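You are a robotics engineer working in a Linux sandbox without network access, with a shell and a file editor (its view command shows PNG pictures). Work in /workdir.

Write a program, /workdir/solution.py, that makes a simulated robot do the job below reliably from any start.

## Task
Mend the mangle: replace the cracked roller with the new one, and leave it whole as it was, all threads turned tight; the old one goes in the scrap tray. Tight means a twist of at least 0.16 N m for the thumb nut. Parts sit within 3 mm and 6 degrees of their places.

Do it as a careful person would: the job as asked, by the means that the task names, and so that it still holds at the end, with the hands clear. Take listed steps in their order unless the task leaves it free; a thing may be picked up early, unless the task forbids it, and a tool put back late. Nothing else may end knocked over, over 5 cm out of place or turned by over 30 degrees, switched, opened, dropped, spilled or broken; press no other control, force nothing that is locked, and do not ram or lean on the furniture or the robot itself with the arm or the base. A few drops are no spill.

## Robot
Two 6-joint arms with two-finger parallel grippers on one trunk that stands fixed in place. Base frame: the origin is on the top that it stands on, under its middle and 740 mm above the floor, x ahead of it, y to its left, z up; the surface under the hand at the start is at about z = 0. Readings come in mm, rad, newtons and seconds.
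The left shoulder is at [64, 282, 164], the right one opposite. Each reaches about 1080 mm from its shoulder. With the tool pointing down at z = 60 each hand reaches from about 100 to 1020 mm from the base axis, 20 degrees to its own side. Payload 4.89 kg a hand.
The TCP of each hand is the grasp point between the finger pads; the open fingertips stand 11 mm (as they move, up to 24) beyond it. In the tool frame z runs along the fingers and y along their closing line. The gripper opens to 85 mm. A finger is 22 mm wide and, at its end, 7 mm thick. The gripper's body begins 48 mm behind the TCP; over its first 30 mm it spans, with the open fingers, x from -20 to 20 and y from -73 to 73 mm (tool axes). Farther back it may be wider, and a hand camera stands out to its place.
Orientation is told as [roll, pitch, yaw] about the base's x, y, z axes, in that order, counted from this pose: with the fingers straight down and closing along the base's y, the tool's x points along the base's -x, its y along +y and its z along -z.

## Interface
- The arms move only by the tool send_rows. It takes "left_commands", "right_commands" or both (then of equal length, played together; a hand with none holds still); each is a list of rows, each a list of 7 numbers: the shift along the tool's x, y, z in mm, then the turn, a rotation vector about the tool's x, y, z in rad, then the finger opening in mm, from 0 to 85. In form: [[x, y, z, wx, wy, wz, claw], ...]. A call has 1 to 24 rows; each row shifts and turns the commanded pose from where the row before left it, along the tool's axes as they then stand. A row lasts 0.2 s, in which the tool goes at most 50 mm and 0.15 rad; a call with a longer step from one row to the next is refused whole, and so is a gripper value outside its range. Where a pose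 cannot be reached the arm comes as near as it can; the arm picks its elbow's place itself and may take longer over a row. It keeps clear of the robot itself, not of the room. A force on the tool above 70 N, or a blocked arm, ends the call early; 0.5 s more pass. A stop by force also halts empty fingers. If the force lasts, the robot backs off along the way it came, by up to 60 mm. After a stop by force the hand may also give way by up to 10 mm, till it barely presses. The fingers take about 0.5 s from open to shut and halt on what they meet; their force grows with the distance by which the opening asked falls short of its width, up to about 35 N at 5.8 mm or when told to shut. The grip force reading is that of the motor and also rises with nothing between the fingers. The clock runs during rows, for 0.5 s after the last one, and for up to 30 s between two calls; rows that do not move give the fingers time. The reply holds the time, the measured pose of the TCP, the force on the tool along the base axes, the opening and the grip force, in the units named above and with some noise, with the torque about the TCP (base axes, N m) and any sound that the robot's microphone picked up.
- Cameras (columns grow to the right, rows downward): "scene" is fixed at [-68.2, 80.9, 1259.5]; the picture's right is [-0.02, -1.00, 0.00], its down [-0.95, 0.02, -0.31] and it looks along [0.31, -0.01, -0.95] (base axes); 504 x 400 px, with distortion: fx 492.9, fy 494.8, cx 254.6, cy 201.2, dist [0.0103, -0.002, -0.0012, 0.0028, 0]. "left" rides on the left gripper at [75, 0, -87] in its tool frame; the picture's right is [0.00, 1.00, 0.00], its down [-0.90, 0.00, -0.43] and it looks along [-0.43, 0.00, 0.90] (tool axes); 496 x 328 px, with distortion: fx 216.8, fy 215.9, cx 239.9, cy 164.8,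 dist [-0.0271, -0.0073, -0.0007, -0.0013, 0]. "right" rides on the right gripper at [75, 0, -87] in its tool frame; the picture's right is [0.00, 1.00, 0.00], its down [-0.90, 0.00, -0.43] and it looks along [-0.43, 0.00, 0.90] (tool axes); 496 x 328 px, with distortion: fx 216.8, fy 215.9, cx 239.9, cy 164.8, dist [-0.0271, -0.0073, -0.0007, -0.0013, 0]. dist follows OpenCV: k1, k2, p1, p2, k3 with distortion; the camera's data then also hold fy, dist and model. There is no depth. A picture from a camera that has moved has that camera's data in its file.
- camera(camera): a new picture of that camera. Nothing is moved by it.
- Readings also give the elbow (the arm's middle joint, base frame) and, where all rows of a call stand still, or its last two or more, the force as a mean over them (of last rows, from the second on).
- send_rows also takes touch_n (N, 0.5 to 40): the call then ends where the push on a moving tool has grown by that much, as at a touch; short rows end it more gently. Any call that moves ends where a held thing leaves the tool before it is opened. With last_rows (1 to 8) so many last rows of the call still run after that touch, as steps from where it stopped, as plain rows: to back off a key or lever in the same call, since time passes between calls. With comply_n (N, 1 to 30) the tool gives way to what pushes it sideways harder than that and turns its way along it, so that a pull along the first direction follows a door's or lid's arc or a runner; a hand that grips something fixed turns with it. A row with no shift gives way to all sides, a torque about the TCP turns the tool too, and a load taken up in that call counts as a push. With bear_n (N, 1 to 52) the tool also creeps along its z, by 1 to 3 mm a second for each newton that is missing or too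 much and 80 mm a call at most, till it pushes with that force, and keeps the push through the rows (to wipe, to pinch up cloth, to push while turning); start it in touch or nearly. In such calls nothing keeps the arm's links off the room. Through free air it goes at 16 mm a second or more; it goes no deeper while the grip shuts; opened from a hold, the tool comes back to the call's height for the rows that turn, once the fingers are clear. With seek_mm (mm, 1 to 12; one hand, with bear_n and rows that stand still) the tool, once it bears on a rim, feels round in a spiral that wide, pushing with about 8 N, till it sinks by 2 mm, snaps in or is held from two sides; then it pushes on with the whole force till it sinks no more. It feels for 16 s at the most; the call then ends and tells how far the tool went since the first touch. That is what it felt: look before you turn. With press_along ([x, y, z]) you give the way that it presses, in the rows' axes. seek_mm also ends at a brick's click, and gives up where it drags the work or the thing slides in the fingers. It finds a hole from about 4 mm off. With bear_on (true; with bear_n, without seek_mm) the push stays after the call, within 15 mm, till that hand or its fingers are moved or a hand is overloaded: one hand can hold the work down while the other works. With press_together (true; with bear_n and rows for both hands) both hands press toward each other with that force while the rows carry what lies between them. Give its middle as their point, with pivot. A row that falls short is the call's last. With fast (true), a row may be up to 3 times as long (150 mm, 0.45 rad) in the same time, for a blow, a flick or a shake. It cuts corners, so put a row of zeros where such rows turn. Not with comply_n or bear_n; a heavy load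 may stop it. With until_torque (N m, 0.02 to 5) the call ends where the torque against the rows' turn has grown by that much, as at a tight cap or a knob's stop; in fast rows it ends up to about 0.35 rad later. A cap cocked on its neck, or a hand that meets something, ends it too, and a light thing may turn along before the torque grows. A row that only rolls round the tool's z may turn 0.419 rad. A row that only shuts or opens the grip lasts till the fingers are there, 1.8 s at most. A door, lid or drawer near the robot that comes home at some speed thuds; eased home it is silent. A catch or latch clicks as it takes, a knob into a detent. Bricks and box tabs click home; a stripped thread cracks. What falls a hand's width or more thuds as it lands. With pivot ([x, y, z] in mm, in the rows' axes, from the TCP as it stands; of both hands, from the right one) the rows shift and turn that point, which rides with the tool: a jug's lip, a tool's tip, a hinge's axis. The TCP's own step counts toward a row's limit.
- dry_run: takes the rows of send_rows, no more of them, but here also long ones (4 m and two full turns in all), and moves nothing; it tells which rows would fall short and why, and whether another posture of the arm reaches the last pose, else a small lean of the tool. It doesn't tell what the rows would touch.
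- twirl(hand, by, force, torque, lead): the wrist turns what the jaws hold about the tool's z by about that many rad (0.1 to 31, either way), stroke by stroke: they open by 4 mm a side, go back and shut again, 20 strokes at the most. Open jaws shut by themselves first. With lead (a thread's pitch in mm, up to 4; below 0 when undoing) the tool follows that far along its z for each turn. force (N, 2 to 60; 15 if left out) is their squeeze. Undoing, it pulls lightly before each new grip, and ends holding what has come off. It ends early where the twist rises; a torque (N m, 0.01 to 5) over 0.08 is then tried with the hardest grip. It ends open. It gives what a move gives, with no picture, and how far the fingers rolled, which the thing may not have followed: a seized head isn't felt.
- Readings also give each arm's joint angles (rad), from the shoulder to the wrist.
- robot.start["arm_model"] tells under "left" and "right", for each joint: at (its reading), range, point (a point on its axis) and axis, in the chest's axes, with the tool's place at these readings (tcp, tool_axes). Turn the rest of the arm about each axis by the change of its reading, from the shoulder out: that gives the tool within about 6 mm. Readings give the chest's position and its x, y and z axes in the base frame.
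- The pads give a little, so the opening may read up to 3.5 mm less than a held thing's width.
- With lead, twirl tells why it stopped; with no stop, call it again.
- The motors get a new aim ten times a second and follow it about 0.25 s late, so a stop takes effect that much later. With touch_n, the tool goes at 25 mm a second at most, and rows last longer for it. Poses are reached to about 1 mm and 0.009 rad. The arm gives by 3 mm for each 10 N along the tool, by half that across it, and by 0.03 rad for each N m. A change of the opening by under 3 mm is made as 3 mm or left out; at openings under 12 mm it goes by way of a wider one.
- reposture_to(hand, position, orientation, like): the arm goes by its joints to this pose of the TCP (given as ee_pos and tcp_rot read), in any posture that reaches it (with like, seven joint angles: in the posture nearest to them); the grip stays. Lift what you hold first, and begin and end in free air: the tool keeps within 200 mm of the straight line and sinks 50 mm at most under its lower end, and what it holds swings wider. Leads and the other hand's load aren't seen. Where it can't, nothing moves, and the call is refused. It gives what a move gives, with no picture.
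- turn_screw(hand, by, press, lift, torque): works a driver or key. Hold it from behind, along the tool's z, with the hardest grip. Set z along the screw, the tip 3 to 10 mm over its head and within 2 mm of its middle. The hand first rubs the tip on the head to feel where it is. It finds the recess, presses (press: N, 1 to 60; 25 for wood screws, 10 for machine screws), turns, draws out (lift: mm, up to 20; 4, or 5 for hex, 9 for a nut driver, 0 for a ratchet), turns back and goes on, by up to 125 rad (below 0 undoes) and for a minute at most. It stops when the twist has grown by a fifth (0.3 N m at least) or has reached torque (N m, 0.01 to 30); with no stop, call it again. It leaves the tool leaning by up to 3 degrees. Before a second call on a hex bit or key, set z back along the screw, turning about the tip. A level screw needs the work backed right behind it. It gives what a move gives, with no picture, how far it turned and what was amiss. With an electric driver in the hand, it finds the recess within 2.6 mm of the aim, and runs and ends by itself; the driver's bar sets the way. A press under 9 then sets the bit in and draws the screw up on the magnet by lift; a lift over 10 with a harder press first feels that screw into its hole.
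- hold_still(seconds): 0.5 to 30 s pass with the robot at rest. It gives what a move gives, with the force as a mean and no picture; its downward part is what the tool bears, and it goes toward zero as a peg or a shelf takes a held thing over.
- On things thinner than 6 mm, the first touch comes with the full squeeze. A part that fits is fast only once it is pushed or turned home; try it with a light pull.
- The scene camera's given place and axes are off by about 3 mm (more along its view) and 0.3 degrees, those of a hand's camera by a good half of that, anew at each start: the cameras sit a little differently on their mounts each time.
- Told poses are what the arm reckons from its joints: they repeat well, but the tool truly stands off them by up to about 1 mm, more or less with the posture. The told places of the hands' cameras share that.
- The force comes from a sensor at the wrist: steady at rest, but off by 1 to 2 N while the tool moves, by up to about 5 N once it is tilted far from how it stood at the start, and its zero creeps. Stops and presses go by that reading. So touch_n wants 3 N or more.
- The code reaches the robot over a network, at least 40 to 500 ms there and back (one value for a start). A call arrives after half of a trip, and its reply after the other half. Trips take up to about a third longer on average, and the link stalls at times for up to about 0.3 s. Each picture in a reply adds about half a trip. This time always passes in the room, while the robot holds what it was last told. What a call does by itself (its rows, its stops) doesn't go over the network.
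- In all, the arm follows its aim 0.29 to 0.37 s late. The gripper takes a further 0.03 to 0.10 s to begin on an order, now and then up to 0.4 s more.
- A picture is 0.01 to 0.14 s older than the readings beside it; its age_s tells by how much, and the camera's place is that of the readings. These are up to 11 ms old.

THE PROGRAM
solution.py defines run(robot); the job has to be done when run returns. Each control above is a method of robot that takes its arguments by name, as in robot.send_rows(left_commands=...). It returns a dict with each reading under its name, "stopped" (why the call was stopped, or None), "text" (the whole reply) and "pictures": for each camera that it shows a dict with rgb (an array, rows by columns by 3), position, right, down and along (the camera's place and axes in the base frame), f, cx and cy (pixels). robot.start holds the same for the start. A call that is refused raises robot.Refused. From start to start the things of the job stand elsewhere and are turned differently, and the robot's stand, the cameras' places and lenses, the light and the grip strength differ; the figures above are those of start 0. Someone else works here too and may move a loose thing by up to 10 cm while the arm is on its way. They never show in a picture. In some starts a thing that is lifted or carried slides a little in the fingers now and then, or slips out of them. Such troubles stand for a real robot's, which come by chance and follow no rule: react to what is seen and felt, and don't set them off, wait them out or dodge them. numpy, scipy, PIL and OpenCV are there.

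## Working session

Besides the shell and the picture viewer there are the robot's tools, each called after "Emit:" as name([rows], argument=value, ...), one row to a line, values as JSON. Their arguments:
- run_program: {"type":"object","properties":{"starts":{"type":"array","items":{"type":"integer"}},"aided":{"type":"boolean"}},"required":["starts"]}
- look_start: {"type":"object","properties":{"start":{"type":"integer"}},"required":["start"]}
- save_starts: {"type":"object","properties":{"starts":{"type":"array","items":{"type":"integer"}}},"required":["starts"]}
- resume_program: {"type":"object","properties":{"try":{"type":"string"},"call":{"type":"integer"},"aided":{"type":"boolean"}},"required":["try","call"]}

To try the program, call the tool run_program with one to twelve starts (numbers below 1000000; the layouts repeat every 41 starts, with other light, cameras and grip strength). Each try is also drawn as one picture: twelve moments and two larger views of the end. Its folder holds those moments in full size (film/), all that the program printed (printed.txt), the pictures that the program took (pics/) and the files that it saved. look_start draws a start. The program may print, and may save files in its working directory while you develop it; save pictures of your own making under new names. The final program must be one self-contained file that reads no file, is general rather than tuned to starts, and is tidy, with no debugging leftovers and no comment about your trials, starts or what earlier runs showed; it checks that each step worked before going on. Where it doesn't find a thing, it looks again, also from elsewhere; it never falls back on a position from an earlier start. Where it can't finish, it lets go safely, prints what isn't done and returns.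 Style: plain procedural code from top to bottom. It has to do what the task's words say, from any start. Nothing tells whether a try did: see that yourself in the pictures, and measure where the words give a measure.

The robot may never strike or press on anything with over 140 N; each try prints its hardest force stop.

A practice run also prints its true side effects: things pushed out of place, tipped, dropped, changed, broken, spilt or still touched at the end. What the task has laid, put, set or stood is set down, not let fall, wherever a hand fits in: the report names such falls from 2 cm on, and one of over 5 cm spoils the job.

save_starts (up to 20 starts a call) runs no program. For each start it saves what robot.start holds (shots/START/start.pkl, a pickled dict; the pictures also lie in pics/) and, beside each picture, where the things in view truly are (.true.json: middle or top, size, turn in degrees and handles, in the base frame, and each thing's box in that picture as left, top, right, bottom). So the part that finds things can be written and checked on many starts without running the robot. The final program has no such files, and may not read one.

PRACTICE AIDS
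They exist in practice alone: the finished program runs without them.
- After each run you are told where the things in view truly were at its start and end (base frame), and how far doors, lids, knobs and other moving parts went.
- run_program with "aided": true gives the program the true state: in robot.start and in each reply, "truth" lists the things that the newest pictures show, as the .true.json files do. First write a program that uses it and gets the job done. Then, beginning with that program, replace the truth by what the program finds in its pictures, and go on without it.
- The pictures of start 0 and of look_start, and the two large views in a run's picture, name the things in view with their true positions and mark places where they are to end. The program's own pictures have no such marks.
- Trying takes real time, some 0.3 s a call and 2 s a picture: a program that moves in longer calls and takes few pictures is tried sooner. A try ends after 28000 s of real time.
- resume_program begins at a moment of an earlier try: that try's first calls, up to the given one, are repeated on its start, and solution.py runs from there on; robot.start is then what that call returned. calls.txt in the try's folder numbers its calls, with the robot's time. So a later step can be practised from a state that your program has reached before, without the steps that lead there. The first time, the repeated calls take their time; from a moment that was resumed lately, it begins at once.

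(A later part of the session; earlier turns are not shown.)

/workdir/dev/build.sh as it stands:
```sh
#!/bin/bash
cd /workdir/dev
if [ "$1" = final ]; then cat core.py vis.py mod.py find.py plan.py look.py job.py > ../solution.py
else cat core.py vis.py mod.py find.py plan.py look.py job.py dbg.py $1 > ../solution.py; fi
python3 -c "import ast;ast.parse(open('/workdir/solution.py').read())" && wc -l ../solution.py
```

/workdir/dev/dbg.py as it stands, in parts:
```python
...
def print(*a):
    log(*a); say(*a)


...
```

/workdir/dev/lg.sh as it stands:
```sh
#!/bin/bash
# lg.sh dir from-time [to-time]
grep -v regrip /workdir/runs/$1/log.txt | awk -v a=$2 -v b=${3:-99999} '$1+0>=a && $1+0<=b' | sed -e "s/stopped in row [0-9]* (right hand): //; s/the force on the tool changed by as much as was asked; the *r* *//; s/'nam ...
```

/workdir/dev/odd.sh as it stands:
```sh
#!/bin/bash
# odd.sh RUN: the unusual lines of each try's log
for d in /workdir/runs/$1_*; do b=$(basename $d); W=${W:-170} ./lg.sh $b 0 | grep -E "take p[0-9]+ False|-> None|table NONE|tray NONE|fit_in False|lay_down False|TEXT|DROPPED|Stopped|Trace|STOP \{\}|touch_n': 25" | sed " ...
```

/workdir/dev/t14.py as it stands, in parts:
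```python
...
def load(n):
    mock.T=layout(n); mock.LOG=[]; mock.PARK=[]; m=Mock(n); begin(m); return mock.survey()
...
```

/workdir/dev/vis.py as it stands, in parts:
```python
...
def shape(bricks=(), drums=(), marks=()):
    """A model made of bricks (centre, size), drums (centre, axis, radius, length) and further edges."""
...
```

```bash
cd /workdir/dev && ./build.sh final && mkdir -p old/v27 && cp core.py vis.py mod.py find.py plan.py look.py job.py dbg.py old/v27/ && cp ../solution.py old/v27/final.py && python3 - <<'E'
import pickle,glob,cv2,numpy as np
ims=[]
for d,k in (('043_start700015',25),('043_start700021',25),('046_start700027',29),('046_start700027',28)):
    f=glob.glob(f'../runs/{d}/p{k:03d}_*.pkl')[0]; print(f)
    ims.append(pickle.load(open(f,'rb'))[0]['rgb'][:,:,::-1])
h=max(i.shape[0] for i in ims); w=max(i.shape[1] for i in ims)
ims=[cv2.copyMakeBorder(i,0,h-i.shape[0],0,w-i.shape[1],0) for i in ims]
cv2.imwrite('v.png',np.vstack([np.hstack(ims[:2]),np.hstack(ims[2:])]))
E
W=200 ./lg.sh 043_start700015 620 720 | grep -v STOP; W=200 ./lg.sh 046_start700027 870 935 | grep -v STOP
```

```text
1635 ../solution.py
../runs/043_start700015/p025_examine_right.pkl
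../runs/043_start700021/p025_take_right.pkl
../runs/046_start700027/p029_take_right.pkl
../runs/046_start700027/p028_examine_right.pkl
622 == bring right nut seat
628 sight p25 x1 right nut [ 230.9 -150.5 10. ] -> None {'thumb nut', 'centre': [231, -150, 8], 'yaw': 38, 'tilt': 0, 'foot_top_z': [0, 16]} 0.2s
634 sight p26 x1 right nut [347.7 49.8 10. ] -> None {'thumb nut', 'centre': [500, 90, 8], 'yaw': 114, 'tilt': 0, 'foot_top_z': [0, 16]} 0.4s
648 sight p28 x1 right nut [ 228.3 -148. 10. ] -> [ 230.7 -150.3 8. ] yaw -0.0 z [0. 0. 1.] | err [-0.3 -0.3 0. ] tyaw 38.0 tilt 0 0.4s
648 plan right nut seat right [ 230.7 -150.3 26.5] [ 0. 0. -0.] jaw 45 off [ 0. 0. 18.5] way [[0, 0, 45]] 0.0s
664 take p29 True [ 230.8 -150.3 8. ] yaw -0.0 z [0. 0. 1.] | err [-0.2 -0.3 0. ] tyaw 38.0 tilt 0 r [231.6, -150.1, 71.2] [-0.005, -0.005, 0] F[-0.5, -0.1, -1.2] op 29.7 
669 hold p30 nut [ 0.8 0. 17.9] tilt [0. 0. 0.] err [0.2 0.2 0.1]
674 fit_in True [0. 0.2 0.4]
872 right nut is tight at 0.60 N m
872 == bring left nut seat
878 sight p28 x1 left nut [440.2 -23.5 10. ] -> [440. -23.8 8. ] yaw 0.0 z [0. 0. 1.] | err [ 1. -0.8 0. ] tyaw -101.0 tilt 0 0.3s
878 plan left nut seat right [440. -23.8 26.5] [ 0. 0. -30.] jaw 45 off [ 0. 0. 18.5] way [[0, 0, 45]] 0.1s
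895 take p29 False [439.7 -23.4 8. ] yaw 180.0 z [0. 0. 1.] | err [ 0.7 -0.4 0. ] tyaw -101.0 tilt 0 r [439, -23.5, 71.8] [-0.004, 0.003, -0.525] F[1.3, -1.5, 1.4] op 45.6 
900 sight p30 x1 left nut [439.7 -23.4 10. ] -> [426.2 -96.8 8. ] yaw -0.0 z [0. 0. 1.] | err [ 1.2 -0.8 0. ] tyaw -101.0 tilt 0 0.3s
904 sight p31 x1 left nut [426.2 -96.8 8. ] -> [425.8 -96.7 8. ] yaw 0.0 z [0. 0. 1.] | err [ 0.8 -0.7 0. ] tyaw -101.0 tilt 0 0.3s
911 sight p32 x2 left nut [425.8 -96.7 8. ] -> [426. -96.6 8. ] yaw 0.0 z [0. 0. 1.] | err [ 1. -0.6 0. ] tyaw -101.0 tilt 0 0.6s
918 sight p33 x3 left nut [426. -96.6 8. ] -> [426.1 -96.5 8. ] yaw 0.0 z [0. 0. 1.] | err [ 1.1 -0.5 0. ] tyaw -101.0 tilt 0 1.1s
918 plan left nut seat NONE 0.0s
918 plan left nut table left [426.1 -96.5 26.5] [ 0. 0. -45.] jaw 45 off [ 0. 0. 18.5] way [[0, 0, 45]] 0.2s
```

View /workdir/dev/v.png

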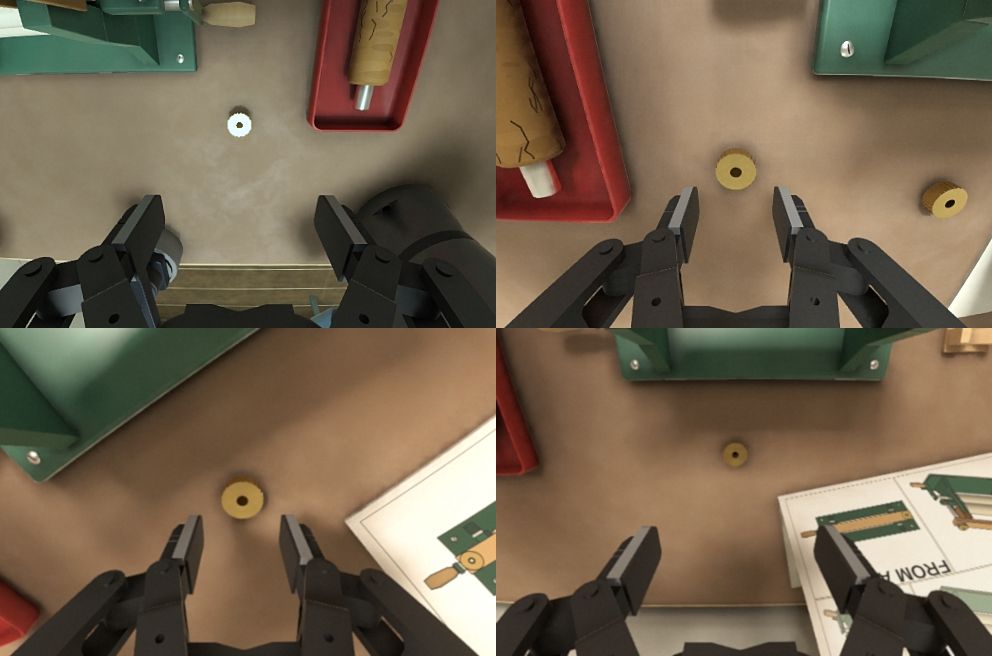

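```bash
cd /workdir/dev && ./build.sh
```

```text
1738 ../solution.py
```

Emit:
run_program(starts=[700030,700036,700037,700038,700039,700040,700071,700066,700067,700064,700065,700073], aided=true)

```text
start 700030: the program ran to its end; ended at 1212 s after 547 calls; force stops 0; side effects: none; picture: runs/047_start700030/film.png
truly, at the start (base frame, mm): new roller middle [389.0, 389.0, 21.0], turned 105.0 degrees; bearing block middle [248.0, 350.0, 166.0], turned -90.0 degrees; bearing block middle [248.0, 150.0, 166.0], turned -90.0 degrees; yoke bar middle [248.0, 250.0, 201.0], turned -90.0 degrees; thumb nut middle [248.0, 387.0, 217.0], turned -90.0 degrees; thumb nut middle [248.0, 113.0, 217.0], turned -90.0 degrees; cracked roller middle [248.0, 250.0, 130.0], turned -90.0 degrees; scrap top [268.0, -95.0, 4.0], turned -90.0 degrees; mangle leaflet middle [524.0, 581.0, 133.0], turned -96.0 degrees; cranked lower roller middle [248.0, 231.0, 84.0], turned to -0.0 degrees (shut 0.0, open 360.0)
truly, at the end (base frame, mm): new roller middle [249.0, 251.0, 130.0], turned 90.0 degrees; bearing block middle [248.0, 350.0, 166.0], turned -90.0 degrees; bearing block middle [247.0, 150.0, 166.0], turned -90.0 degrees; yoke bar middle [248.0, 250.0, 201.0], turned -90.0 degrees; thumb nut middle [248.0, 387.0, 217.0], turned -114.0 degrees; thumb nut middle [248.0, 113.0, 217.0], turned -113.0 degrees; cracked roller middle [268.0, -100.0, 25.0], turned 180.0 degrees; scrap top [268.0, -95.0, 4.0], turned -90.0 degrees
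truly, parts that move: cranked lower roller turns from 0 (shut) to 360 (open) degrees: -0 at the start, -0 to -0 on the way, 0 at the end
DROPPED the yoke
the right nut is tight at 0.63 N m
the left nut is tight at 0.51 N m
The mangle is mended.

start 700036: the program ran to its end; ended at 999 s after 485 calls; force stops 0; side effects: none; picture: runs/047_start700036/film.png
truly, at the start (base frame, mm): new roller middle [443.0, 188.0, 21.0], turned 173.0 degrees; bearing block middle [348.0, 100.0, 166.0], turned -90.0 degrees; bearing block middle [348.0, -100.0, 166.0], turned -90.0 degrees; yoke bar middle [347.0, 0.0, 201.0], turned -90.0 degrees; thumb nut middle [348.0, 137.0, 217.0], turned -90.0 degrees; thumb nut middle [348.0, -137.0, 217.0], turned -90.0 degrees; cracked roller middle [349.0, 0.0, 130.0], turned -90.0 degrees; scrap top [368.0, -345.0, 4.0], turned -90.0 degrees; mangle leaflet middle [677.0, 340.0, 133.0], turned -90.0 degrees; cranked lower roller middle [348.0, -19.0, 84.0], turned to 0.0 degrees (shut 0.0, open 360.0)
truly, at the end (base frame, mm): new roller middle [347.0, 0.0, 130.0], turned -90.0 degrees; bearing block middle [349.0, 100.0, 166.0], turned -90.0 degrees; bearing block middle [349.0, -100.0, 166.0], turned -90.0 degrees; yoke bar middle [348.0, 1.0, 201.0], turned -90.0 degrees; thumb nut middle [348.0, 137.0, 217.0], turned -113.0 degrees; thumb nut middle [348.0, -137.0, 217.0], turned -115.0 degrees
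truly, parts that move: cranked lower roller turns from 0 (shut) to 360 (open) degrees: 0 at the start, 0 to 0.1 on the way, 0 at the end
the right nut is tight at 0.44 N m
the left nut is tight at 0.58 N m
The mangle is mended.

start 700037: the program ran to its end; ended at 1276 s after 558 calls; force stops 0; side effects: none; picture: runs/047_start700037/film.png
truly, at the start (base frame, mm): new roller middle [238.0, 227.0, 21.0], turned 17.0 degrees; bearing block middle [298.0, 100.0, 166.0], turned -90.0 degrees; bearing block middle [298.0, -100.0, 166.0], turned -90.0 degrees; yoke bar middle [297.0, 0.0, 201.0], turned -90.0 degrees; thumb nut middle [298.0, 137.0, 217.0], turned -90.0 degrees; thumb nut middle [298.0, -137.0, 217.0], turned -90.0 degrees; cracked roller middle [299.0, 0.0, 130.0], turned -90.0 degrees; scrap top [318.0, -345.0, 4.0], turned -90.0 degrees; mangle leaflet middle [529.0, 370.0, 133.0], turned -86.0 degrees; cranked lower roller middle [298.0, -19.0, 84.0], turned to 0.0 degrees (shut 0.0, open 360.0)
truly, at the end (base frame, mm): new roller middle [297.0, 0.0, 130.0], turned 90.0 degrees; bearing block middle [299.0, 100.0, 166.0], turned -90.0 degrees; bearing block middle [298.0, -100.0, 166.0], turned -90.0 degrees; yoke bar middle [298.0, 1.0, 201.0], turned -90.0 degrees; thumb nut middle [298.0, 137.0, 217.0], turned -128.0 degrees; thumb nut middle [298.0, -137.0, 217.0], turned -115.0 degrees; cracked roller middle [321.0, -346.0, 25.0], turned 180.0 degrees; scrap top [319.0, -345.0, 4.0], turned -90.0 degrees
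truly, parts that move: cranked lower roller turns from 0 (shut) to 360 (open) degrees: 0 at the start, -1 to 0 on the way, -1 at the end
DROPPED the cracked roller
DROPPED the right nut
the right nut is tight at 0.59 N m
the left nut is tight at 0.44 N m
The mangle is mended.

start 700038: the program ran to its end; ended at 1050 s after 485 calls; force stops 0; side effects: none; picture: runs/047_start700038/film.png
truly, at the start (base frame, mm): new roller middle [331.0, 318.0, 21.0], turned 120.0 degrees; bearing block middle [248.0, 250.0, 166.0], turned -90.0 degrees; bearing block middle [248.0, 50.0, 166.0], turned -90.0 degrees; yoke bar middle [247.0, 150.0, 201.0], turned -90.0 degrees; thumb nut middle [248.0, 287.0, 217.0], turned -90.0 degrees; thumb nut middle [248.0, 13.0, 217.0], turned -90.0 degrees; cracked roller middle [249.0, 150.0, 130.0], turned -90.0 degrees; scrap top [268.0, -195.0, 4.0], turned -90.0 degrees; mangle leaflet middle [550.0, 499.0, 133.0], turned -86.0 degrees; cranked lower roller middle [248.0, 131.0, 84.0], turned to 0.0 degrees (shut 0.0, open 360.0)
truly, at the end (base frame, mm): new roller middle [248.0, 151.0, 130.0], turned -90.0 degrees; bearing block middle [247.0, 250.0, 166.0], turned -90.0 degrees; bearing block middle [248.0, 49.0, 166.0], turned -90.0 degrees; yoke bar middle [248.0, 151.0, 201.0], turned -90.0 degrees; thumb nut middle [248.0, 287.0, 217.0], turned -114.0 degrees; thumb nut middle [248.0, 13.0, 217.0], turned -113.0 degrees; cracked roller middle [267.0, -192.0, 25.0], turned -180.0 degrees; scrap top [268.0, -195.0, 4.0], turned -90.0 degrees
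truly, parts that move: cranked lower roller turns from 0 (shut) to 360 (open) degrees: 0 at the start, -1.2 to 0 on the way, -1.2 at the end
the right nut is tight at 0.59 N m
the left nut is tight at 0.51 N m
The mangle is mended.

start 700039: the program ran to its end; ended at 994 s after 522 calls; force stops 0; side effects: none; picture: runs/047_start700039/film.png
truly, at the start (base frame, mm): new roller middle [326.0, 296.0, 21.0], turned 96.0 degrees; bearing block middle [248.0, 250.0, 166.0], turned -90.0 degrees; bearing block middle [248.0, 50.0, 166.0], turned -90.0 degrees; yoke bar middle [247.0, 150.0, 201.0], turned -90.0 degrees; thumb nut middle [248.0, 287.0, 217.0], turned -90.0 degrees; thumb nut middle [248.0, 13.0, 217.0], turned -90.0 degrees; cracked roller middle [249.0, 150.0, 130.0], turned -90.0 degrees; scrap top [268.0, -195.0, 4.0], turned -90.0 degrees; mangle leaflet middle [508.0, 432.0, 133.0], turned -93.0 degrees; cranked lower roller middle [248.0, 131.0, 84.0], turned to 0.0 degrees (shut 0.0, open 360.0)
truly, at the end (base frame, mm): new roller middle [249.0, 151.0, 130.0], turned -90.0 degrees; bearing block middle [247.0, 250.0, 166.0], turned -90.0 degrees; bearing block middle [247.0, 50.0, 166.0], turned -90.0 degrees; yoke bar middle [248.0, 150.0, 201.0], turned -90.0 degrees; thumb nut middle [248.0, 287.0, 217.0], turned 22.0 degrees; thumb nut middle [248.0, 13.0, 217.0], turned 65.0 degrees; cracked roller middle [268.0, -199.0, 25.0], turned -180.0 degrees; scrap top [268.0, -195.0, 4.0], turned -90.0 degrees
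truly, parts that move: cranked lower roller turns from 0 (shut) to 360 (open) degrees: 0 at the start, 0 to 0.5 on the way, 0.5 at the end
the right nut is tight at 0.54 N m
DROPPED the left nut
the left nut is tight at 0.64 N m
The mangle is mended.

start 700040: the program ran to its end; ended at 1094 s after 487 calls; force stops 0; side effects: none; picture: runs/047_start700040/film.png
truly, at the start (base frame, mm): new roller middle [313.0, 307.0, 21.0], turned 32.0 degrees; bearing block middle [348.0, 150.0, 166.0], turned -90.0 degrees; bearing block middle [348.0, -50.0, 166.0], turned -90.0 degrees; yoke bar middle [347.0, 50.0, 201.0], turned -90.0 degrees; thumb nut middle [348.0, 187.0, 217.0], turned -90.0 degrees; thumb nut middle [348.0, -87.0, 217.0], turned -90.0 degrees; cracked roller middle [349.0, 50.0, 130.0], turned -90.0 degrees; scrap top [368.0, -295.0, 4.0], turned -90.0 degrees; cranked lower roller middle [348.0, 31.0, 84.0], turned to 0.0 degrees (shut 0.0, open 360.0); mangle leaflet middle [633.0, 376.0, 133.0], turned -78.0 degrees
truly, at the end (base frame, mm): new roller middle [347.0, 51.0, 130.0], turned 90.0 degrees; bearing block middle [348.0, 150.0, 166.0], turned -90.0 degrees; bearing block middle [348.0, -50.0, 166.0], turned -90.0 degrees; yoke bar middle [348.0, 50.0, 201.0], turned -90.0 degrees; thumb nut middle [348.0, 187.0, 217.0], turned 111.0 degrees; thumb nut middle [348.0, -87.0, 217.0], turned -97.0 degrees; cracked roller middle [367.0, -289.0, 25.0], turned 180.0 degrees; scrap top [369.0, -295.0, 4.0], turned -90.0 degrees
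truly, parts that move: cranked lower roller turns from 0 (shut) to 360 (open) degrees: 0 at the start, -0.7 to 0 on the way, -0.7 at the end
the right nut is tight at 0.58 N m
the left nut is tight at 0.53 N m
The mangle is mended.

start 700071: the program ran to its end; ended at 1125 s after 511 calls; force stops 0; side effects: none; picture: runs/047_start700071/film.png
truly, at the start (base frame, mm): new roller middle [389.0, 389.0, 21.0], turned 105.0 degrees; bearing block middle [248.0, 350.0, 166.0], turned -90.0 degrees; bearing block middle [248.0, 150.0, 166.0], turned -90.0 degrees; yoke bar middle [248.0, 250.0, 201.0], turned -90.0 degrees; thumb nut middle [248.0, 387.0, 217.0], turned -90.0 degrees; thumb nut middle [248.0, 113.0, 217.0], turned -90.0 degrees; cracked roller middle [248.0, 250.0, 130.0], turned -90.0 degrees; scrap top [268.0, -95.0, 4.0], turned -90.0 degrees; cranked lower roller middle [248.0, 231.0, 84.0], turned to -0.0 degrees (shut 0.0, open 360.0)
truly, at the end (base frame, mm): new roller middle [248.0, 251.0, 130.0], turned 90.0 degrees; bearing block middle [249.0, 350.0, 166.0], turned -90.0 degrees; bearing block middle [249.0, 151.0, 166.0], turned -90.0 degrees; yoke bar middle [248.0, 251.0, 201.0], turned -90.0 degrees; thumb nut middle [248.0, 387.0, 217.0], turned -115.0 degrees; thumb nut middle [248.0, 113.0, 217.0], turned 65.0 degrees; cracked roller middle [269.0, -100.0, 25.0], turned -180.0 degrees; scrap top [268.0, -95.0, 4.0], turned -90.0 degrees
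truly, parts that move: cranked lower roller turns from 0 (shut) to 360 (open) degrees: -0 at the start, -0 to 0.1 on the way, 0.1 at the end
the right nut is tight at 0.53 N m
the left nut is tight at 0.55 N m
The mangle is mended.

start 700066: the program ran to its end; ended at 929 s after 492 calls; force stops 0; side effects: none; picture: runs/047_start700066/film.png
truly, at the start (base frame, mm): new roller middle [341.0, 305.0, 21.0], turned -100.0 degrees; bearing block middle [198.0, 300.0, 166.0], turned -90.0 degrees; bearing block middle [198.0, 100.0, 166.0], turned -90.0 degrees; yoke bar middle [197.0, 200.0, 201.0], turned -90.0 degrees; thumb nut middle [198.0, 337.0, 217.0], turned -90.0 degrees; thumb nut middle [198.0, 63.0, 217.0], turned -90.0 degrees; cracked roller middle [199.0, 200.0, 130.0], turned -90.0 degrees; scrap top [218.0, -145.0, 4.0], turned -90.0 degrees; cranked lower roller middle [198.0, 181.0, 84.0], turned to 0.0 degrees (shut 0.0, open 360.0)
truly, at the end (base frame, mm): new roller middle [199.0, 201.0, 130.0], turned 90.0 degrees; bearing block middle [199.0, 300.0, 166.0], turned -90.0 degrees; bearing block middle [197.0, 100.0, 166.0], turned -90.0 degrees; yoke bar middle [198.0, 201.0, 201.0], turned -90.0 degrees; thumb nut middle [198.0, 337.0, 217.0], turned 96.0 degrees; thumb nut middle [198.0, 63.0, 217.0], turned -114.0 degrees; cracked roller middle [219.0, -150.0, 25.0], turned -1.0 degrees; scrap top [218.0, -145.0, 4.0], turned -90.0 degrees
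truly, parts that move: cranked lower roller turns from 0 (shut) to 360 (open) degrees: 0 at the start, -0.4 to 0 on the way, -0.4 at the end
the right nut is tight at 0.44 N m
the left nut is tight at 0.54 N m
The mangle is mended.

start 700067: the program ran to its end; ended at 1095 s after 593 calls; force stops 0; side effects: none; picture: runs/047_start700067/film.png
truly, at the start (base frame, mm): new roller middle [312.0, 509.0, 21.0], turned -5.0 degrees; bearing block middle [248.0, 350.0, 166.0], turned -90.0 degrees; bearing block middle [248.0, 150.0, 166.0], turned -90.0 degrees; yoke bar middle [247.0, 250.0, 201.0], turned -90.0 degrees; thumb nut middle [248.0, 387.0, 217.0], turned -90.0 degrees; thumb nut middle [248.0, 113.0, 217.0], turned -90.0 degrees; cracked roller middle [249.0, 250.0, 130.0], turned -90.0 degrees; scrap top [268.0, -95.0, 4.0], turned -90.0 degrees; cranked lower roller middle [248.0, 231.0, 84.0], turned to 0.0 degrees (shut 0.0, open 360.0)
truly, at the end (base frame, mm): new roller middle [247.0, 250.0, 130.0], turned -90.0 degrees; bearing block middle [249.0, 350.0, 166.0], turned -90.0 degrees; bearing block middle [249.0, 150.0, 166.0], turned -90.0 degrees; yoke bar middle [248.0, 251.0, 201.0], turned -90.0 degrees; thumb nut middle [248.0, 387.0, 217.0], turned 66.0 degrees; thumb nut middle [248.0, 113.0, 217.0], turned 20.0 degrees; cracked roller middle [268.0, -92.0, 25.0], turned 180.0 degrees; scrap top [268.0, -95.0, 4.0], turned -90.0 degrees
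truly, parts that move: cranked lower roller turns from 0 (shut) to 360 (open) degrees: 0 at the start, -0.2 to 0 on the way, -0.2 at the end
DROPPED the right nut
the right nut is tight at 0.56 N m
the left nut is tight at 0.46 N m
The mangle is mended.

start 700064: the program ran to its end; ended at 1090 s after 480 calls; force stops 0; side effects: none; picture: runs/047_start700064/film.png
truly, at the start (base frame, mm): new roller middle [552.0, 116.0, 21.0], turned -81.0 degrees; bearing block middle [348.0, 50.0, 166.0], turned -90.0 degrees; bearing block middle [348.0, -150.0, 166.0], turned -90.0 degrees; yoke bar middle [347.0, -50.0, 201.0], turned -90.0 degrees; thumb nut middle [348.0, 87.0, 217.0], turned -90.0 degrees; thumb nut middle [348.0, -187.0, 217.0], turned -90.0 degrees; cracked roller middle [349.0, -50.0, 130.0], turned -90.0 degrees; scrap top [368.0, -395.0, 4.0], turned -90.0 degrees; cranked lower roller middle [348.0, -69.0, 84.0], turned to 0.0 degrees (shut 0.0, open 360.0)
truly, at the end (base frame, mm): new roller middle [349.0, -49.0, 130.0], turned 90.0 degrees; bearing block middle [347.0, 49.0, 166.0], turned -90.0 degrees; bearing block middle [348.0, -151.0, 166.0], turned -90.0 degrees; yoke bar middle [349.0, -49.0, 201.0], turned -90.0 degrees; thumb nut middle [348.0, 87.0, 217.0], turned 56.0 degrees; thumb nut middle [348.0, -187.0, 217.0], turned 66.0 degrees; cracked roller middle [368.0, -399.0, 25.0], turned 178.0 degrees; scrap top [368.0, -395.0, 4.0], turned -90.0 degrees
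truly, parts that move: cranked lower roller turns from 0 (shut) to 360 (open) degrees: 0 at the start, 0 to 0.3 on the way, 0.3 at the end
the right nut is tight at 0.56 N m
the left nut is tight at 0.45 N m
The mangle is mended.

start 700065: the program ran to its end; ended at 947 s after 466 calls; force stops 0; side effects: none; picture: runs/047_start700065/film.png
truly, at the start (base frame, mm): new roller middle [479.0, 154.0, 21.0], turned -91.0 degrees; bearing block middle [248.0, 250.0, 166.0], turned -90.0 degrees; bearing block middle [248.0, 50.0, 166.0], turned -90.0 degrees; yoke bar middle [247.0, 150.0, 201.0], turned -90.0 degrees; thumb nut middle [248.0, 287.0, 217.0], turned -90.0 degrees; thumb nut middle [248.0, 13.0, 217.0], turned -90.0 degrees; cracked roller middle [249.0, 150.0, 130.0], turned -90.0 degrees; scrap top [268.0, -195.0, 4.0], turned -90.0 degrees
truly, at the end (base frame, mm): new roller middle [249.0, 151.0, 130.0], turned 90.0 degrees; bearing block middle [247.0, 250.0, 166.0], turned -90.0 degrees; bearing block middle [247.0, 51.0, 166.0], turned -90.0 degrees; yoke bar middle [249.0, 149.0, 201.0], turned -90.0 degrees; thumb nut middle [248.0, 287.0, 217.0], turned -114.0 degrees; thumb nut middle [248.0, 13.0, 217.0], turned 58.0 degrees; cracked roller middle [268.0, -201.0, 25.0], turned -180.0 degrees; scrap top [268.0, -195.0, 4.0], turned -90.0 degrees
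truly, parts that move: cranked lower roller turns from 0 (shut) to 360 (open) degrees: 0 at the start, 0 to 0.3 on the way, 0.3 at the end
the right nut is tight at 0.54 N m
the left nut is tight at 0.53 N m
The mangle is mended.

start 700073: the program ran to its end; ended at 1158 s after 546 calls; force stops 0; side effects: none; picture: runs/047_start700073/film.png
truly, at the start (base frame, mm): new roller middle [245.0, 138.0, 33.0], turned -171.0 degrees; bearing block middle [298.0, 100.0, 166.0], turned -90.0 degrees; bearing block middle [298.0, -100.0, 166.0], turned -90.0 degrees; yoke bar middle [297.0, 0.0, 201.0], turned -90.0 degrees; thumb nut middle [298.0, 137.0, 217.0], turned -90.0 degrees; thumb nut middle [298.0, -137.0, 217.0], turned -90.0 degrees; cracked roller middle [299.0, 0.0, 130.0], turned -90.0 degrees; scrap top [318.0, -345.0, 4.0], turned -90.0 degrees; cranked lower roller middle [298.0, -19.0, 84.0], turned to 0.0 degrees (shut 0.0, open 360.0)
truly, at the end (base frame, mm): new roller middle [299.0, 1.0, 130.0], turned -90.0 degrees; bearing block middle [297.0, 100.0, 166.0], turned -90.0 degrees; bearing block middle [299.0, -100.0, 166.0], turned -90.0 degrees; yoke bar middle [298.0, 0.0, 201.0], turned -90.0 degrees; thumb nut middle [298.0, 137.0, 217.0], turned -7.0 degrees; thumb nut middle [298.0, -137.0, 217.0], turned -115.0 degrees; cracked roller middle [316.0, -340.0, 25.0], turned 180.0 degrees; scrap top [318.0, -345.0, 4.0], turned -90.0 degrees
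truly, parts that move: cranked lower roller turns from 0 (shut) to 360 (open) degrees: 0 at the start, -0.6 to 0 on the way, -0.6 at the end
the right nut is tight at 0.49 N m
the left nut is tight at 0.58 N m
The mangle is mended.
```

```bash
cd /workdir/dev && ./odd.sh 047 | cut -c1-150; ./build.sh final && python3 - <<'E'
import ast,re,collections
s=open('/workdir/solution.py').read(); t=ast.parse(s)
print('long',[i+1 for i,l in enumerate(s.split('\n')) if len(l)>120])
defs=[n.name for n in t.body if isinstance(n,(ast.FunctionDef,ast.ClassDef))]
for n in t.body:
    if isinstance(n,ast.Assign):
        for g in n.targets: defs+=[x.id for x in ast.walk(g) if isinstance(x,ast.Name)]
used=collections.Counter(x.id for x in ast.walk(t) if isinstance(x,ast.Name) and isinstance(x.ctx,ast.Load))
print('unused',[d for d in defs if not used[d]],'dups',[d for d,c in collections.Counter(defs).items() if c>1])
for f in t.body:
    if isinstance(f,ast.FunctionDef):
        st={x.id for x in ast.walk(f) if isinstance(x,ast.Name) and isinstance(x.ctx,ast.Store)}|{a.arg for a in f.args.args}
        ld={x.id for x in ast.walk(f) if isinstance(x,ast.Name) and isinstance(x.ctx,ast.Load)}
        if st-ld-{'_'}: print('unused local',f.name,st-ld-{'_'})
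        if st&set(defs): print('shadow',f.name,st&set(defs))
print(re.findall(r'.*(?:open\(|truth|pickle|debug|trial|sleep|TODO|earlier run).*',s))
print([l.strip() for l in s.split('\n') if '#' in l and '-----' not in l])
E
```

```text
030 780 DROPPED yoke r [500.4, -103.2, 221.1] [-0.007, 0, 1.569] F[0.2, -2.7, -1.1] op 0.0 
037 478 DROPPED cracked roller r [297.3, 0.4, 289.9] [0.002, 0.002, 1.571] F[0.1, -0.2, -0.7] op 0.0 heard: thud
037 913 DROPPED right nut r [439, -168.1, 52.3] [0.001, 0.002, -0.002] F[1.1, -0.2, -0.6] op 0.0 
038 522 sight p12 x1 new roller [ 96.1 -149.1 10. ] -> None {'new roller', 'centre': [331, 318, 21], 'yaw': 120, 'tilt': 0, 'foot_top_z': [0, 42]} 0.6
038 538 sight p14 x1 new roller [ 86.8 -170.8 10. ] -> None {'new roller', 'centre': [331, 318, 21], 'yaw': 120, 'tilt': 0, 'foot_top_z': [0, 42]} 0.2
038 544 sight p15 x1 new roller [ 84. -187.6 10. ] -> None {'new roller', 'centre': [331, 318, 21], 'yaw': 120, 'tilt': 0, 'foot_top_z': [0, 42]} 0.5s
039 786 DROPPED left nut r [386.3, 174.5, 288.9] [0, 0.005, 1.93] F[-0.3, 0.5, 0.2] op 0.0 heard: thud
067 162 DROPPED right nut r [379.1, 49, 66.6] [0, 0.002, 0.002] F[0, 0.2, -0.8] op 0.0 
073 916 take p31 False [441.2 -25.8 8. ] yaw 0.0 z [0. 0. 1.] | err [35.2 86.2 0. ] tyaw 176.0 tilt 0 r [441, -25.9, 71.8] [0.002, 0.005, 1.569] F[-0.
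1635 ../solution.py
long []
unused ['run'] dups ['KINDS']
[]
["# The mangle's frame: u across it, v along its rollers, z up from the table. Heights are those of the parts' middles.", "# Colours relative to the table's: log(R/G), log(G/B), log(brightness).", "# The robot's own mast and its foot, and the place of a camera on its hand.", "# Straight pieces of the open gripper's outline, as its own camera sees them (tool axes, one side).", '# Each part in its own axes, from its middle: x is the way that lies along the rollers, z is up.', '# size: the box that holds it, coloured: the part of that box that shows its colours; rests: the ways it may lie;', '# turns: how many headings are tried; share: how much of its outline must be seen to believe it;', "# grip: the TCP's height over its middle; free: the lift that takes it clear of its seat;", '# bias: how far its outline, seen between the fingers, stands off its true place (tool axes).', '# What a grasp may have, either way: pitches, rolls, shifts along the thing, and skews that the jaws take out.']
```

```bash
cd /workdir/dev && grep -n "^KINDS" *.py | grep -v "^old" | cut -c1-140; W=200 ./lg.sh 047_start700038 0 70 | cut -c1-200; grep -h "make_out.*new roller" ../runs/04[0-7]*/log.txt | sed 's/.*err \[//; s/\].*//' | awk '{d=sqrt($1*$1+$2*$2); if (d>15) print "err",d; n++} END {print n}'; python3 - <<'E'
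import pickle,glob,cv2,numpy as np
ims=[]
for k in (1,2,3,12):
    f=glob.glob(f'../runs/047_start700038/p{k:03d}_*.pkl')[0]
    ims.append(pickle.load(open(f,'rb'))[0]['rgb'][:,:,::-1])
h=max(i.shape[0] for i in ims); w=max(i.shape[1] for i in ims)
ims=[cv2.copyMakeBorder(i,0,h-i.shape[0],0,w-i.shape[1],0) for i in ims]
cv2.imwrite('v.png',np.vstack([np.hstack(ims[:2]),np.hstack(ims[2:])]))
E
```

```text
find.py:11:KINDS = {
find.py:26:KINDS = {kind: {'kind': kind, 'coloured': entry['size'], **entry} for kind, entry in KINDS.items()}
36 make_out p2 mangle [247.5 100.8 6. ] yaw 90.0 z [0. 0. 1.] | no truth
36 make_out p2 yoke [247.5 148.3 201. ] yaw -90.4 z [0. 0. 1.] | err [ 0.5 -1.7 0. ] tyaw -90.0 tilt 2
50 rod p4 [247.4 13.3 217. ] -> [248.4 13.8 217. ]
57 rod p5 [248.5 287.8 217. ] -> [247.5 287.7 217. ]
57 make_out p5 scrap tray [ 268.3 -197.4 15. ] yaw 0.0 z [0. 0. 1.] | no truth
57 make_out p5 new roller [ 96.1 -149.1 21. ] yaw 86.3 z [0. 0. 1.] | err [-234.9 -467.1 0. ] tyaw 120.0 tilt 0
57 survey [248. 150.8 0. ] 0.0033 right table [[127.6640913063984, -642.5240694224806], [700.3558035720896, 949.2295055389512]] crank [248.4 13.8 88. ] room [array([ 0., 0., 40.]), array([-28., 0., 92
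err 522.839
err 16.3306
48
```

View /workdir/dev/v.png

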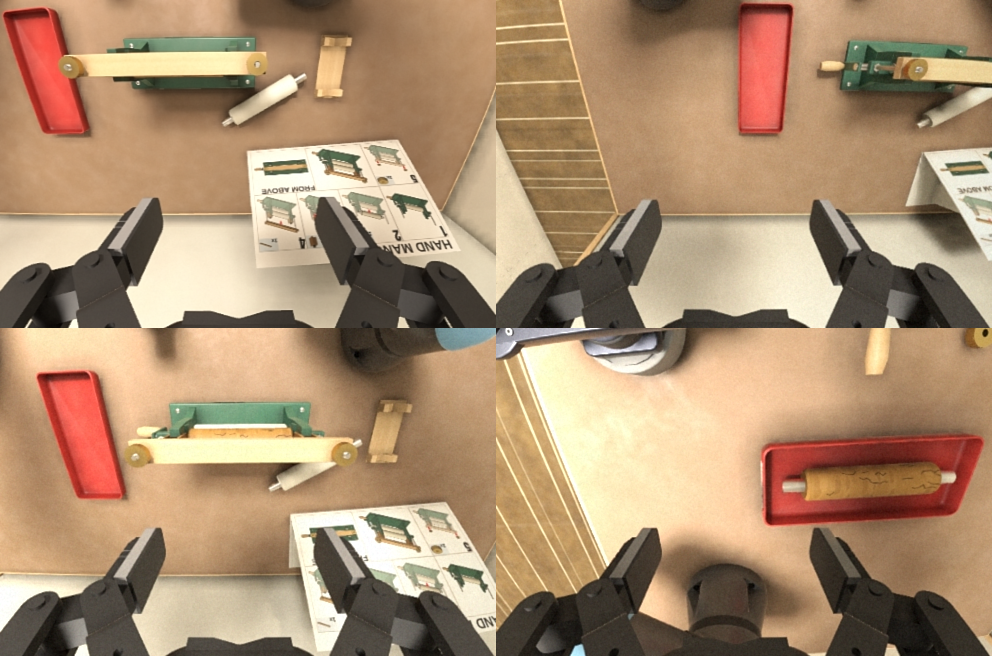

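```bash
cd /workdir/dev && cat find.py mod.py
```

```text
# ---------------------------------------------------------------- searching pictures

UPRIGHT, ON_END, ON_SIDE, UPSIDE_DOWN = np.eye(3), spin(Y * PI / 2), spin(X * PI / 2), spin(X * PI)

# size: the box that holds it, coloured: the part of that box that shows its colours; rests: the ways it may lie;
# turns: how many headings are tried; share: how much of its outline must be seen to believe it;
# grip: the TCP's height over its middle; free: the lift that takes it clear of its seat;
# bias: how far its outline, seen between the fingers, stands off its true place (tool axes).
KINDS = {
    'nut': dict(model=NUT, size=(29, 29, 16), colours=('brass', 'orange', 'glare'), turns=12, share=0.42,
                rests=(UPRIGHT, UPSIDE_DOWN, ON_SIDE), grip=18.5, free=22, bias=(0.6, 0, -0.5)),
    'block': dict(model=BLOCK, size=(24, 32, 54), colours=('orange', 'brass', 'black'), turns=24, share=0.36,
                  rests=(UPRIGHT, UPSIDE_DOWN, ON_END, ON_SIDE), grip=24.5, free=35, bias=(1.0, 0, 0.3)),
    'yoke': dict(model=YOKE, size=(304, 32, 16), colours=('wood', 'brass', 'glare'), turns=45, share=0.5,
                 rests=(UPRIGHT, ON_SIDE), grip=17.5, free=46, bias=(0, 0, 1.8)),
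    'old roller': dict(model=ROLLER, size=(229, 42, 42), coloured=(168, 42, 42), colours=('orange', 'brass'),
                       turns=21, share=0.35, rests=(UPRIGHT,), grip=8, free=55, bias=ORIGIN),
    'new roller': dict(model=ROLLER, size=(226, 42, 42), colours=('cream', 'glare'),
                       turns=21, share=0.4, rests=(UPRIGHT,), grip=8, free=55, bias=ORIGIN),
    'tray': dict(model=TRAY, size=(280, 115, 30), colours=('red',), turns=15, rests=(UPRIGHT,)),
    'cradle': dict(model=CRADLE, size=(140, 60, 26), colours=('wood', 'glare'), turns=15, rests=(UPRIGHT,)),
    'plate': dict(size=(282, 110, 12), colours=('green',), turns=15, rests=(UPRIGHT,)),
}
KINDS = {kind: {'kind': kind, 'coloured': entry['size'], **entry} for kind, entry in KINDS.items()}


def shares(view, *colours):
    if 'shares' not in view:
        view['shares'] = colour_shares(view)
    return view['free'] * sum(view['shares'][colour] for colour in colours)


def cast(view, pixels, height):
    """Where the rays through these pixels come down to a height."""
    rays = np.c_[(pixels - view['centre']) / view['focal'], np.ones(len(pixels))] @ view['axes'].T
    return (view['position'] + rays * (height - view['position'][2]) / np.minimum(rays[:, 2:], -1e-3))[:, :2]


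def ground_under(view):
    """Where each pixel's ray comes down to the table's height."""
    return cast(view, np.argwhere(view['free'] >= 0)[:, ::-1], 0).reshape(*view['free'].shape, 2)


def table_tint(view):
    """The table's tint in this camera, from the stretch right in front of the robot."""
    ahead = (np.abs(ground_under(view) - (300, 0)) < (170, 450)).all(axis=2) & (view['free'] > 0)
    tint = tints(view)[ahead]
    return commonest(tint, np.median(tint, axis=0))


def table_bounds(views):
    """The lowest and the highest x and y at which the views show the table's top."""
    masks = [cv2.morphologyEx(np.uint8(shares(view, 'table') > 0.5), cv2.MORPH_OPEN, np.ones((9, 9))) for view in views]
    points = np.vstack([cast(view, np.argwhere(mask)[:, ::-1], 0) for view, mask in zip(views, masks)])
    if len(points) < 1000:
        raise Stuck('the table is not to be seen')
    return np.percentile(points, [0.03, 99.97], axis=0)


def colour_layers(view, colours, hidden):
    """Where the colours show, and where they could show: over the table and beside the hidden boxes."""
    free, ground = view['free'].copy(), ground_under(view)
    low, high = world['table']
    free[((ground < (NEAREST_X, low[1])) | (ground > high - (8, 12))).any(axis=2)] = 0
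    for solid in hidden:
        fill_hull(free, view, corners(solid), 0)
    return np.dstack([free * shares(view, *colours), free])


def colour_score(layered, size, rest, places):
    """How well a box at each of these places (x, y, z, slope, yaw) is filled, and not overrun, by the colour."""
    half = np.array(size) / 2
    inner = half - np.minimum(0.3 * half, 5)
    inside = np.stack(np.meshgrid(*[np.linspace(-h, h, int(np.clip(h / 8 + 2, 2, 8))) for h in inner]), -1)
    inside = inside.reshape(-1, 3) @ rest.T
    a, b, c = np.abs(rest) @ half
    rim = np.array([point for t in np.linspace(-0.7, 0.7, 5) for sign in (-1, 1)
                    for point in ((t * a, sign * (b + 5), c), (sign * (a + 5), t * b, c))])
    points = np.vstack([inside, rim, rim * (1, 1, -1)])
    points = places[:, None, :3] + points @ Rotation.from_euler('yz', places[:, 3:]).inv().as_matrix()
    score = 0
    for view, layers in layered:
        values = sample(layers, project(view, points))
        filled, seen = values[:, :len(inside)].mean(axis=1).T
        overrun = values[:, len(inside):, 0].reshape(len(places), 2, -1).min(axis=1).mean(axis=1)
        score += (2 * filled / (1 + seen) - 0.8 * overrun) / len(layered)
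    return score


def best_places(layered, size, rest, places, step):
    """The best few of these places, each refined in ever smaller steps, as scores with poses."""
    if len(places) == 0:
        return []
    scores = np.concatenate([colour_score(layered, size, rest, part)
                             for part in np.array_split(places, len(places) // 5000 + 1)])
    steps = np.array(list(itertools.product(*[np.unique(np.arange(-2, 3) * width) for width in step])))
    peaks, found = [], []
    for _ in range(4):
        if scores.max() < 0.2:
            break
        place = places[scores.argmax()]
        scores[np.linalg.norm(places[:, :3] - place[:3], axis=1) < min((np.abs(rest) @ size)[:2].max() / 2, 45)] = 0
        for shrink in (1.0, 0.7, 0.4, 0.2):
            tries = place + steps * shrink
            merit = colour_score(layered, size, rest, tries)
            place = tries[merit > merit.max() - 0.005].mean(axis=0)
        if not any(np.linalg.norm((place - peak)[:3]) < 3 and abs(np.sin(place[4] - peak[4])) < 0.15 for peak in peaks):
            peaks.append(place)
            found.append((merit.max(), (place[:3], spin(Z * place[4]) @ spin(Y * place[3]) @ rest)))
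    return found


def search(view, thing, hidden=(), near=None, radius=150.0, floor=0.0):
    """Rough poses of a thing that rests at the height floor, best first, each with its score."""
    layers = colour_layers(view, thing['colours'], hidden)
    pixels = np.argwhere(layers[..., 0] > 0.5)[:, ::-1]
    size, found = thing['coloured'], []
    for rest in thing['rests']:
        half = np.abs(rest) @ size / 2
        pitch, height, turn = half[:2].min() / 3, floor + half[2], 2 * PI / thing['turns']
        seeds = cast(view, pixels, height)
        if near is not None:
            seeds = seeds[np.linalg.norm(seeds - near[:2], axis=1) < radius]
        seeds = np.unique((seeds / pitch).round(), axis=0) * pitch
        places = np.array([(x, y, height, 0, turn * i)
                           for x, y in seeds[::len(seeds) // 1200 + 1] for i in range(thing['turns'])])
        found += best_places([(view, layers)], size, rest, places, (pitch, pitch, 0, 0, turn / 2))
    return sorted(found, key=lambda entry: -entry[0])


def is_possible(thing, pose):
    """Whether a thing could have this pose without going through the table or the mangle."""
    spheres = placed(filling(thing), *pose)
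    return lowest(spheres) > -10 and gap(spheres * (1, 1, 1, 0), stack(world['fixed'])) > -10


def search_leaning(layered, thing, near):
    """Rough poses of a long thing that may lie at any height and slope, from views of several sides."""
    grid = np.mgrid[-220:221:12, -220:221:12, 10:260:12].reshape(3, -1).T + near * (1, 1, 0)
    filled, seen = np.sum([sample(layers, project(view, grid)) for view, layers in layered], axis=0).T
    stacked = stack(world['fixed'])
    seeds = [point for point in grid[(seen > 1.5) & (filled > 0.6 * seen)] if gap(np.c_[[point], 0], stacked) > 3]
    places = np.array([(*seed, slope, yaw) for seed in seeds[::len(seeds) // 1500 + 1]
                       for slope in np.arange(0.1, 1.2, 0.2) if np.sin(slope) * thing['size'][0] / 2 < seed[2] + 10
                       for yaw in np.arange(0, 2 * PI, PI / 12.5)])
    return best_places(layered, thing['coloured'], UPRIGHT, places, (5, 5, 6, 0.06, 0.06))


def fit_thing(views, thing, pose, sideways, upward, yaw, reaches=(6, 5, 4, 3, 2, 2)):
    """Fit a resting thing's outline; the doubts are given along the base's axes."""
    share_out = np.abs(pose[1].T)
    slack = np.r_[share_out @ (sideways, sideways, upward), share_out @ (0, 0, yaw)]
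    (p, R), share = fit_pose(views, thing['model'], pose, slack, reaches)
    R = spin(Z * Rotation.from_matrix(R @ pose[1].T).as_rotvec()[2]) @ pose[1]
    return (np.r_[p[:2], max(p[2], half_height(thing, R))], R), share


def leaflet_boxes(views):
    """Boxes for the leaflet, a tent of card, from the long line in which its front meets the table."""
    points = []
    for view in views:
        card = np.uint8(colour_layers(view, ('cream', 'glare'), ())[..., 0] > 0.5)
        card = cv2.morphologyEx(card, cv2.MORPH_OPEN, np.ones((5, 5)))
        beside = cv2.dilate(np.uint8(shares(view, 'table') > 0.5), np.ones((3, 3)))
        points.append(cast(view, np.argwhere(card & beside)[:, ::-1], 0))
    points = np.vstack(points + [np.zeros((1, 2))])
    best = points[:0]
    for yaw in np.arange(-0.7, 0.7, 0.012):
        depth = points @ heading(yaw)[:2]
        for level in np.unique((depth / 4).round()) * 4:
            inliers = points[np.abs(depth - level) < 4]
            if len(inliers) > len(best):
                best, R, front = inliers, spin(Z * yaw), level
    across = np.sort(best @ R[:2, 1])
    across = max(np.split(across, np.flatnonzero(np.diff(across) > 120) + 1), key=len)
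    if np.ptp(across) < 250:
        return []
    foot, width = R @ (front, (across[0] + across[-1]) / 2, 0), 420 + abs(420 - np.ptp(across))
    return [box(foot + R @ (70, 0, 131), R @ spin(Y * 0.46), (8, width, 296)),
            box(foot + R @ (162, 0, 133), R, (64, width, 266)), box(foot + R @ (115, 0, 40), R, (150, width, 80))]


# ---------------------------------------------------------------- the things

# The robot's own mast and its foot, and the place of a camera on its hand.
MAST = [((0, 0, 40), np.eye(3), (96, 96, 80)), ((-28, 0, 92), np.eye(3), (212, 62, 32)),
        ((-108, 0, 560), spin(-0.18 * Y), (60, 60, 920))]
CAMERA_MOUNT = np.array([75.0, 0.0, -87.0]), Rotation.from_euler('xyz', [-25.49, 0, 90], degrees=True).as_matrix()

# Straight pieces of the open gripper's outline, as its own camera sees them (tool axes, one side).
GRIPPER_OUTLINE = [((10.99, 47.98, 7.92), (11.08, 43.3, 7.49)), ((6.68, 42.0, 9.6), (-6.53, 41.84, 9.02)),
                   ((-9.26, 41.97, 5.54), (-9.48, 42.05, -22.33)), ((11.69, 12.89, -49.16), (11.36, 7.51, -48.98)),
                   ((11.35, 5.84, -49.48), (11.37, 1.0, -50.8)), ((7.59, 55.67, -2.13), (7.69, 55.65, -19.66)),
                   ((11.84, 43.65, 3.94), (11.93, 43.6, -23.62))]

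# Each part in its own axes, from its middle: x is the way that lies along the rollers, z is up.
NUT = shape(drums=[(2 * Z, Z, 14.8, 12), (-6 * Z, Z, 8.5, 4)], marks=[ring(end * 8 * Z, Z, 3.9) for end in (-1, 1)])
NUT_DISC, NUT_BOSS = (shape(drums=[drum]) for drum in NUT['drums'])
BLOCK = shape(bricks=[((-10.4, 0, -3), (2.8, 31.5, 48)), ((10.4, 0, -3), (2.8, 31.5, 48)), ((0, 0, -3), (18, 18, 48))],
              drums=[(24.3 * Z, Z, 7.5, 6.6)])
YOKE = shape(bricks=[(ORIGIN, (304, 32, 16))],
             marks=[ring(side * ROD_V * X + end * 8 * Z, Z, 4.75) for side in (-1, 1) for end in (-1, 1)])
ROLLER = shape(drums=[(ORIGIN, X, 21, 168), (ORIGIN, X, 8.4, 229)])
TRAY = shape(bricks=[(side * 138 * X, (4, 115, 30)) for side in (-1, 1)]
             + [(side * 55.5 * Y, (280, 4, 30)) for side in (-1, 1)])
CRADLE = shape(bricks=[(-9 * Z, (140, 60, 8)), (-60 * X, (20, 60, 26)), (60 * X, (20, 60, 26))])


def calibrate(hand, picture):
    """Correct the camera's place on the hand by the outline of the open fingers in its picture."""
    position, axes = world['mount'][hand]
    view = make_view(picture, hand, (ORIGIN, np.eye(3)), 85)
    view['free'][:-3] = 1
    model = shape(marks=[line(np.multiply(a, (1, side, 1)) - position, np.multiply(b, (1, side, 1)) - position, 1.5)
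                         for a, b in GRIPPER_OUTLINE for side in (-1, 1)])
    starts = [ORIGIN] + [sign * 2.5 * axes[:, i] for sign in (-1, 1) for i in range(3)]
    slack = np.array([2, 2, 2, 0.0015, 0.0015, 0.0015])
    (p, R), share = max((fit_pose([view], model, (position + start, np.eye(3)), slack, (8, 6, 4, 3, 2, 2))
                         for start in starts), key=lambda result: result[1])
    if share > 0.6:
        world['mount'][hand] = R.T @ (position - p) + position, R.T @ axes
```

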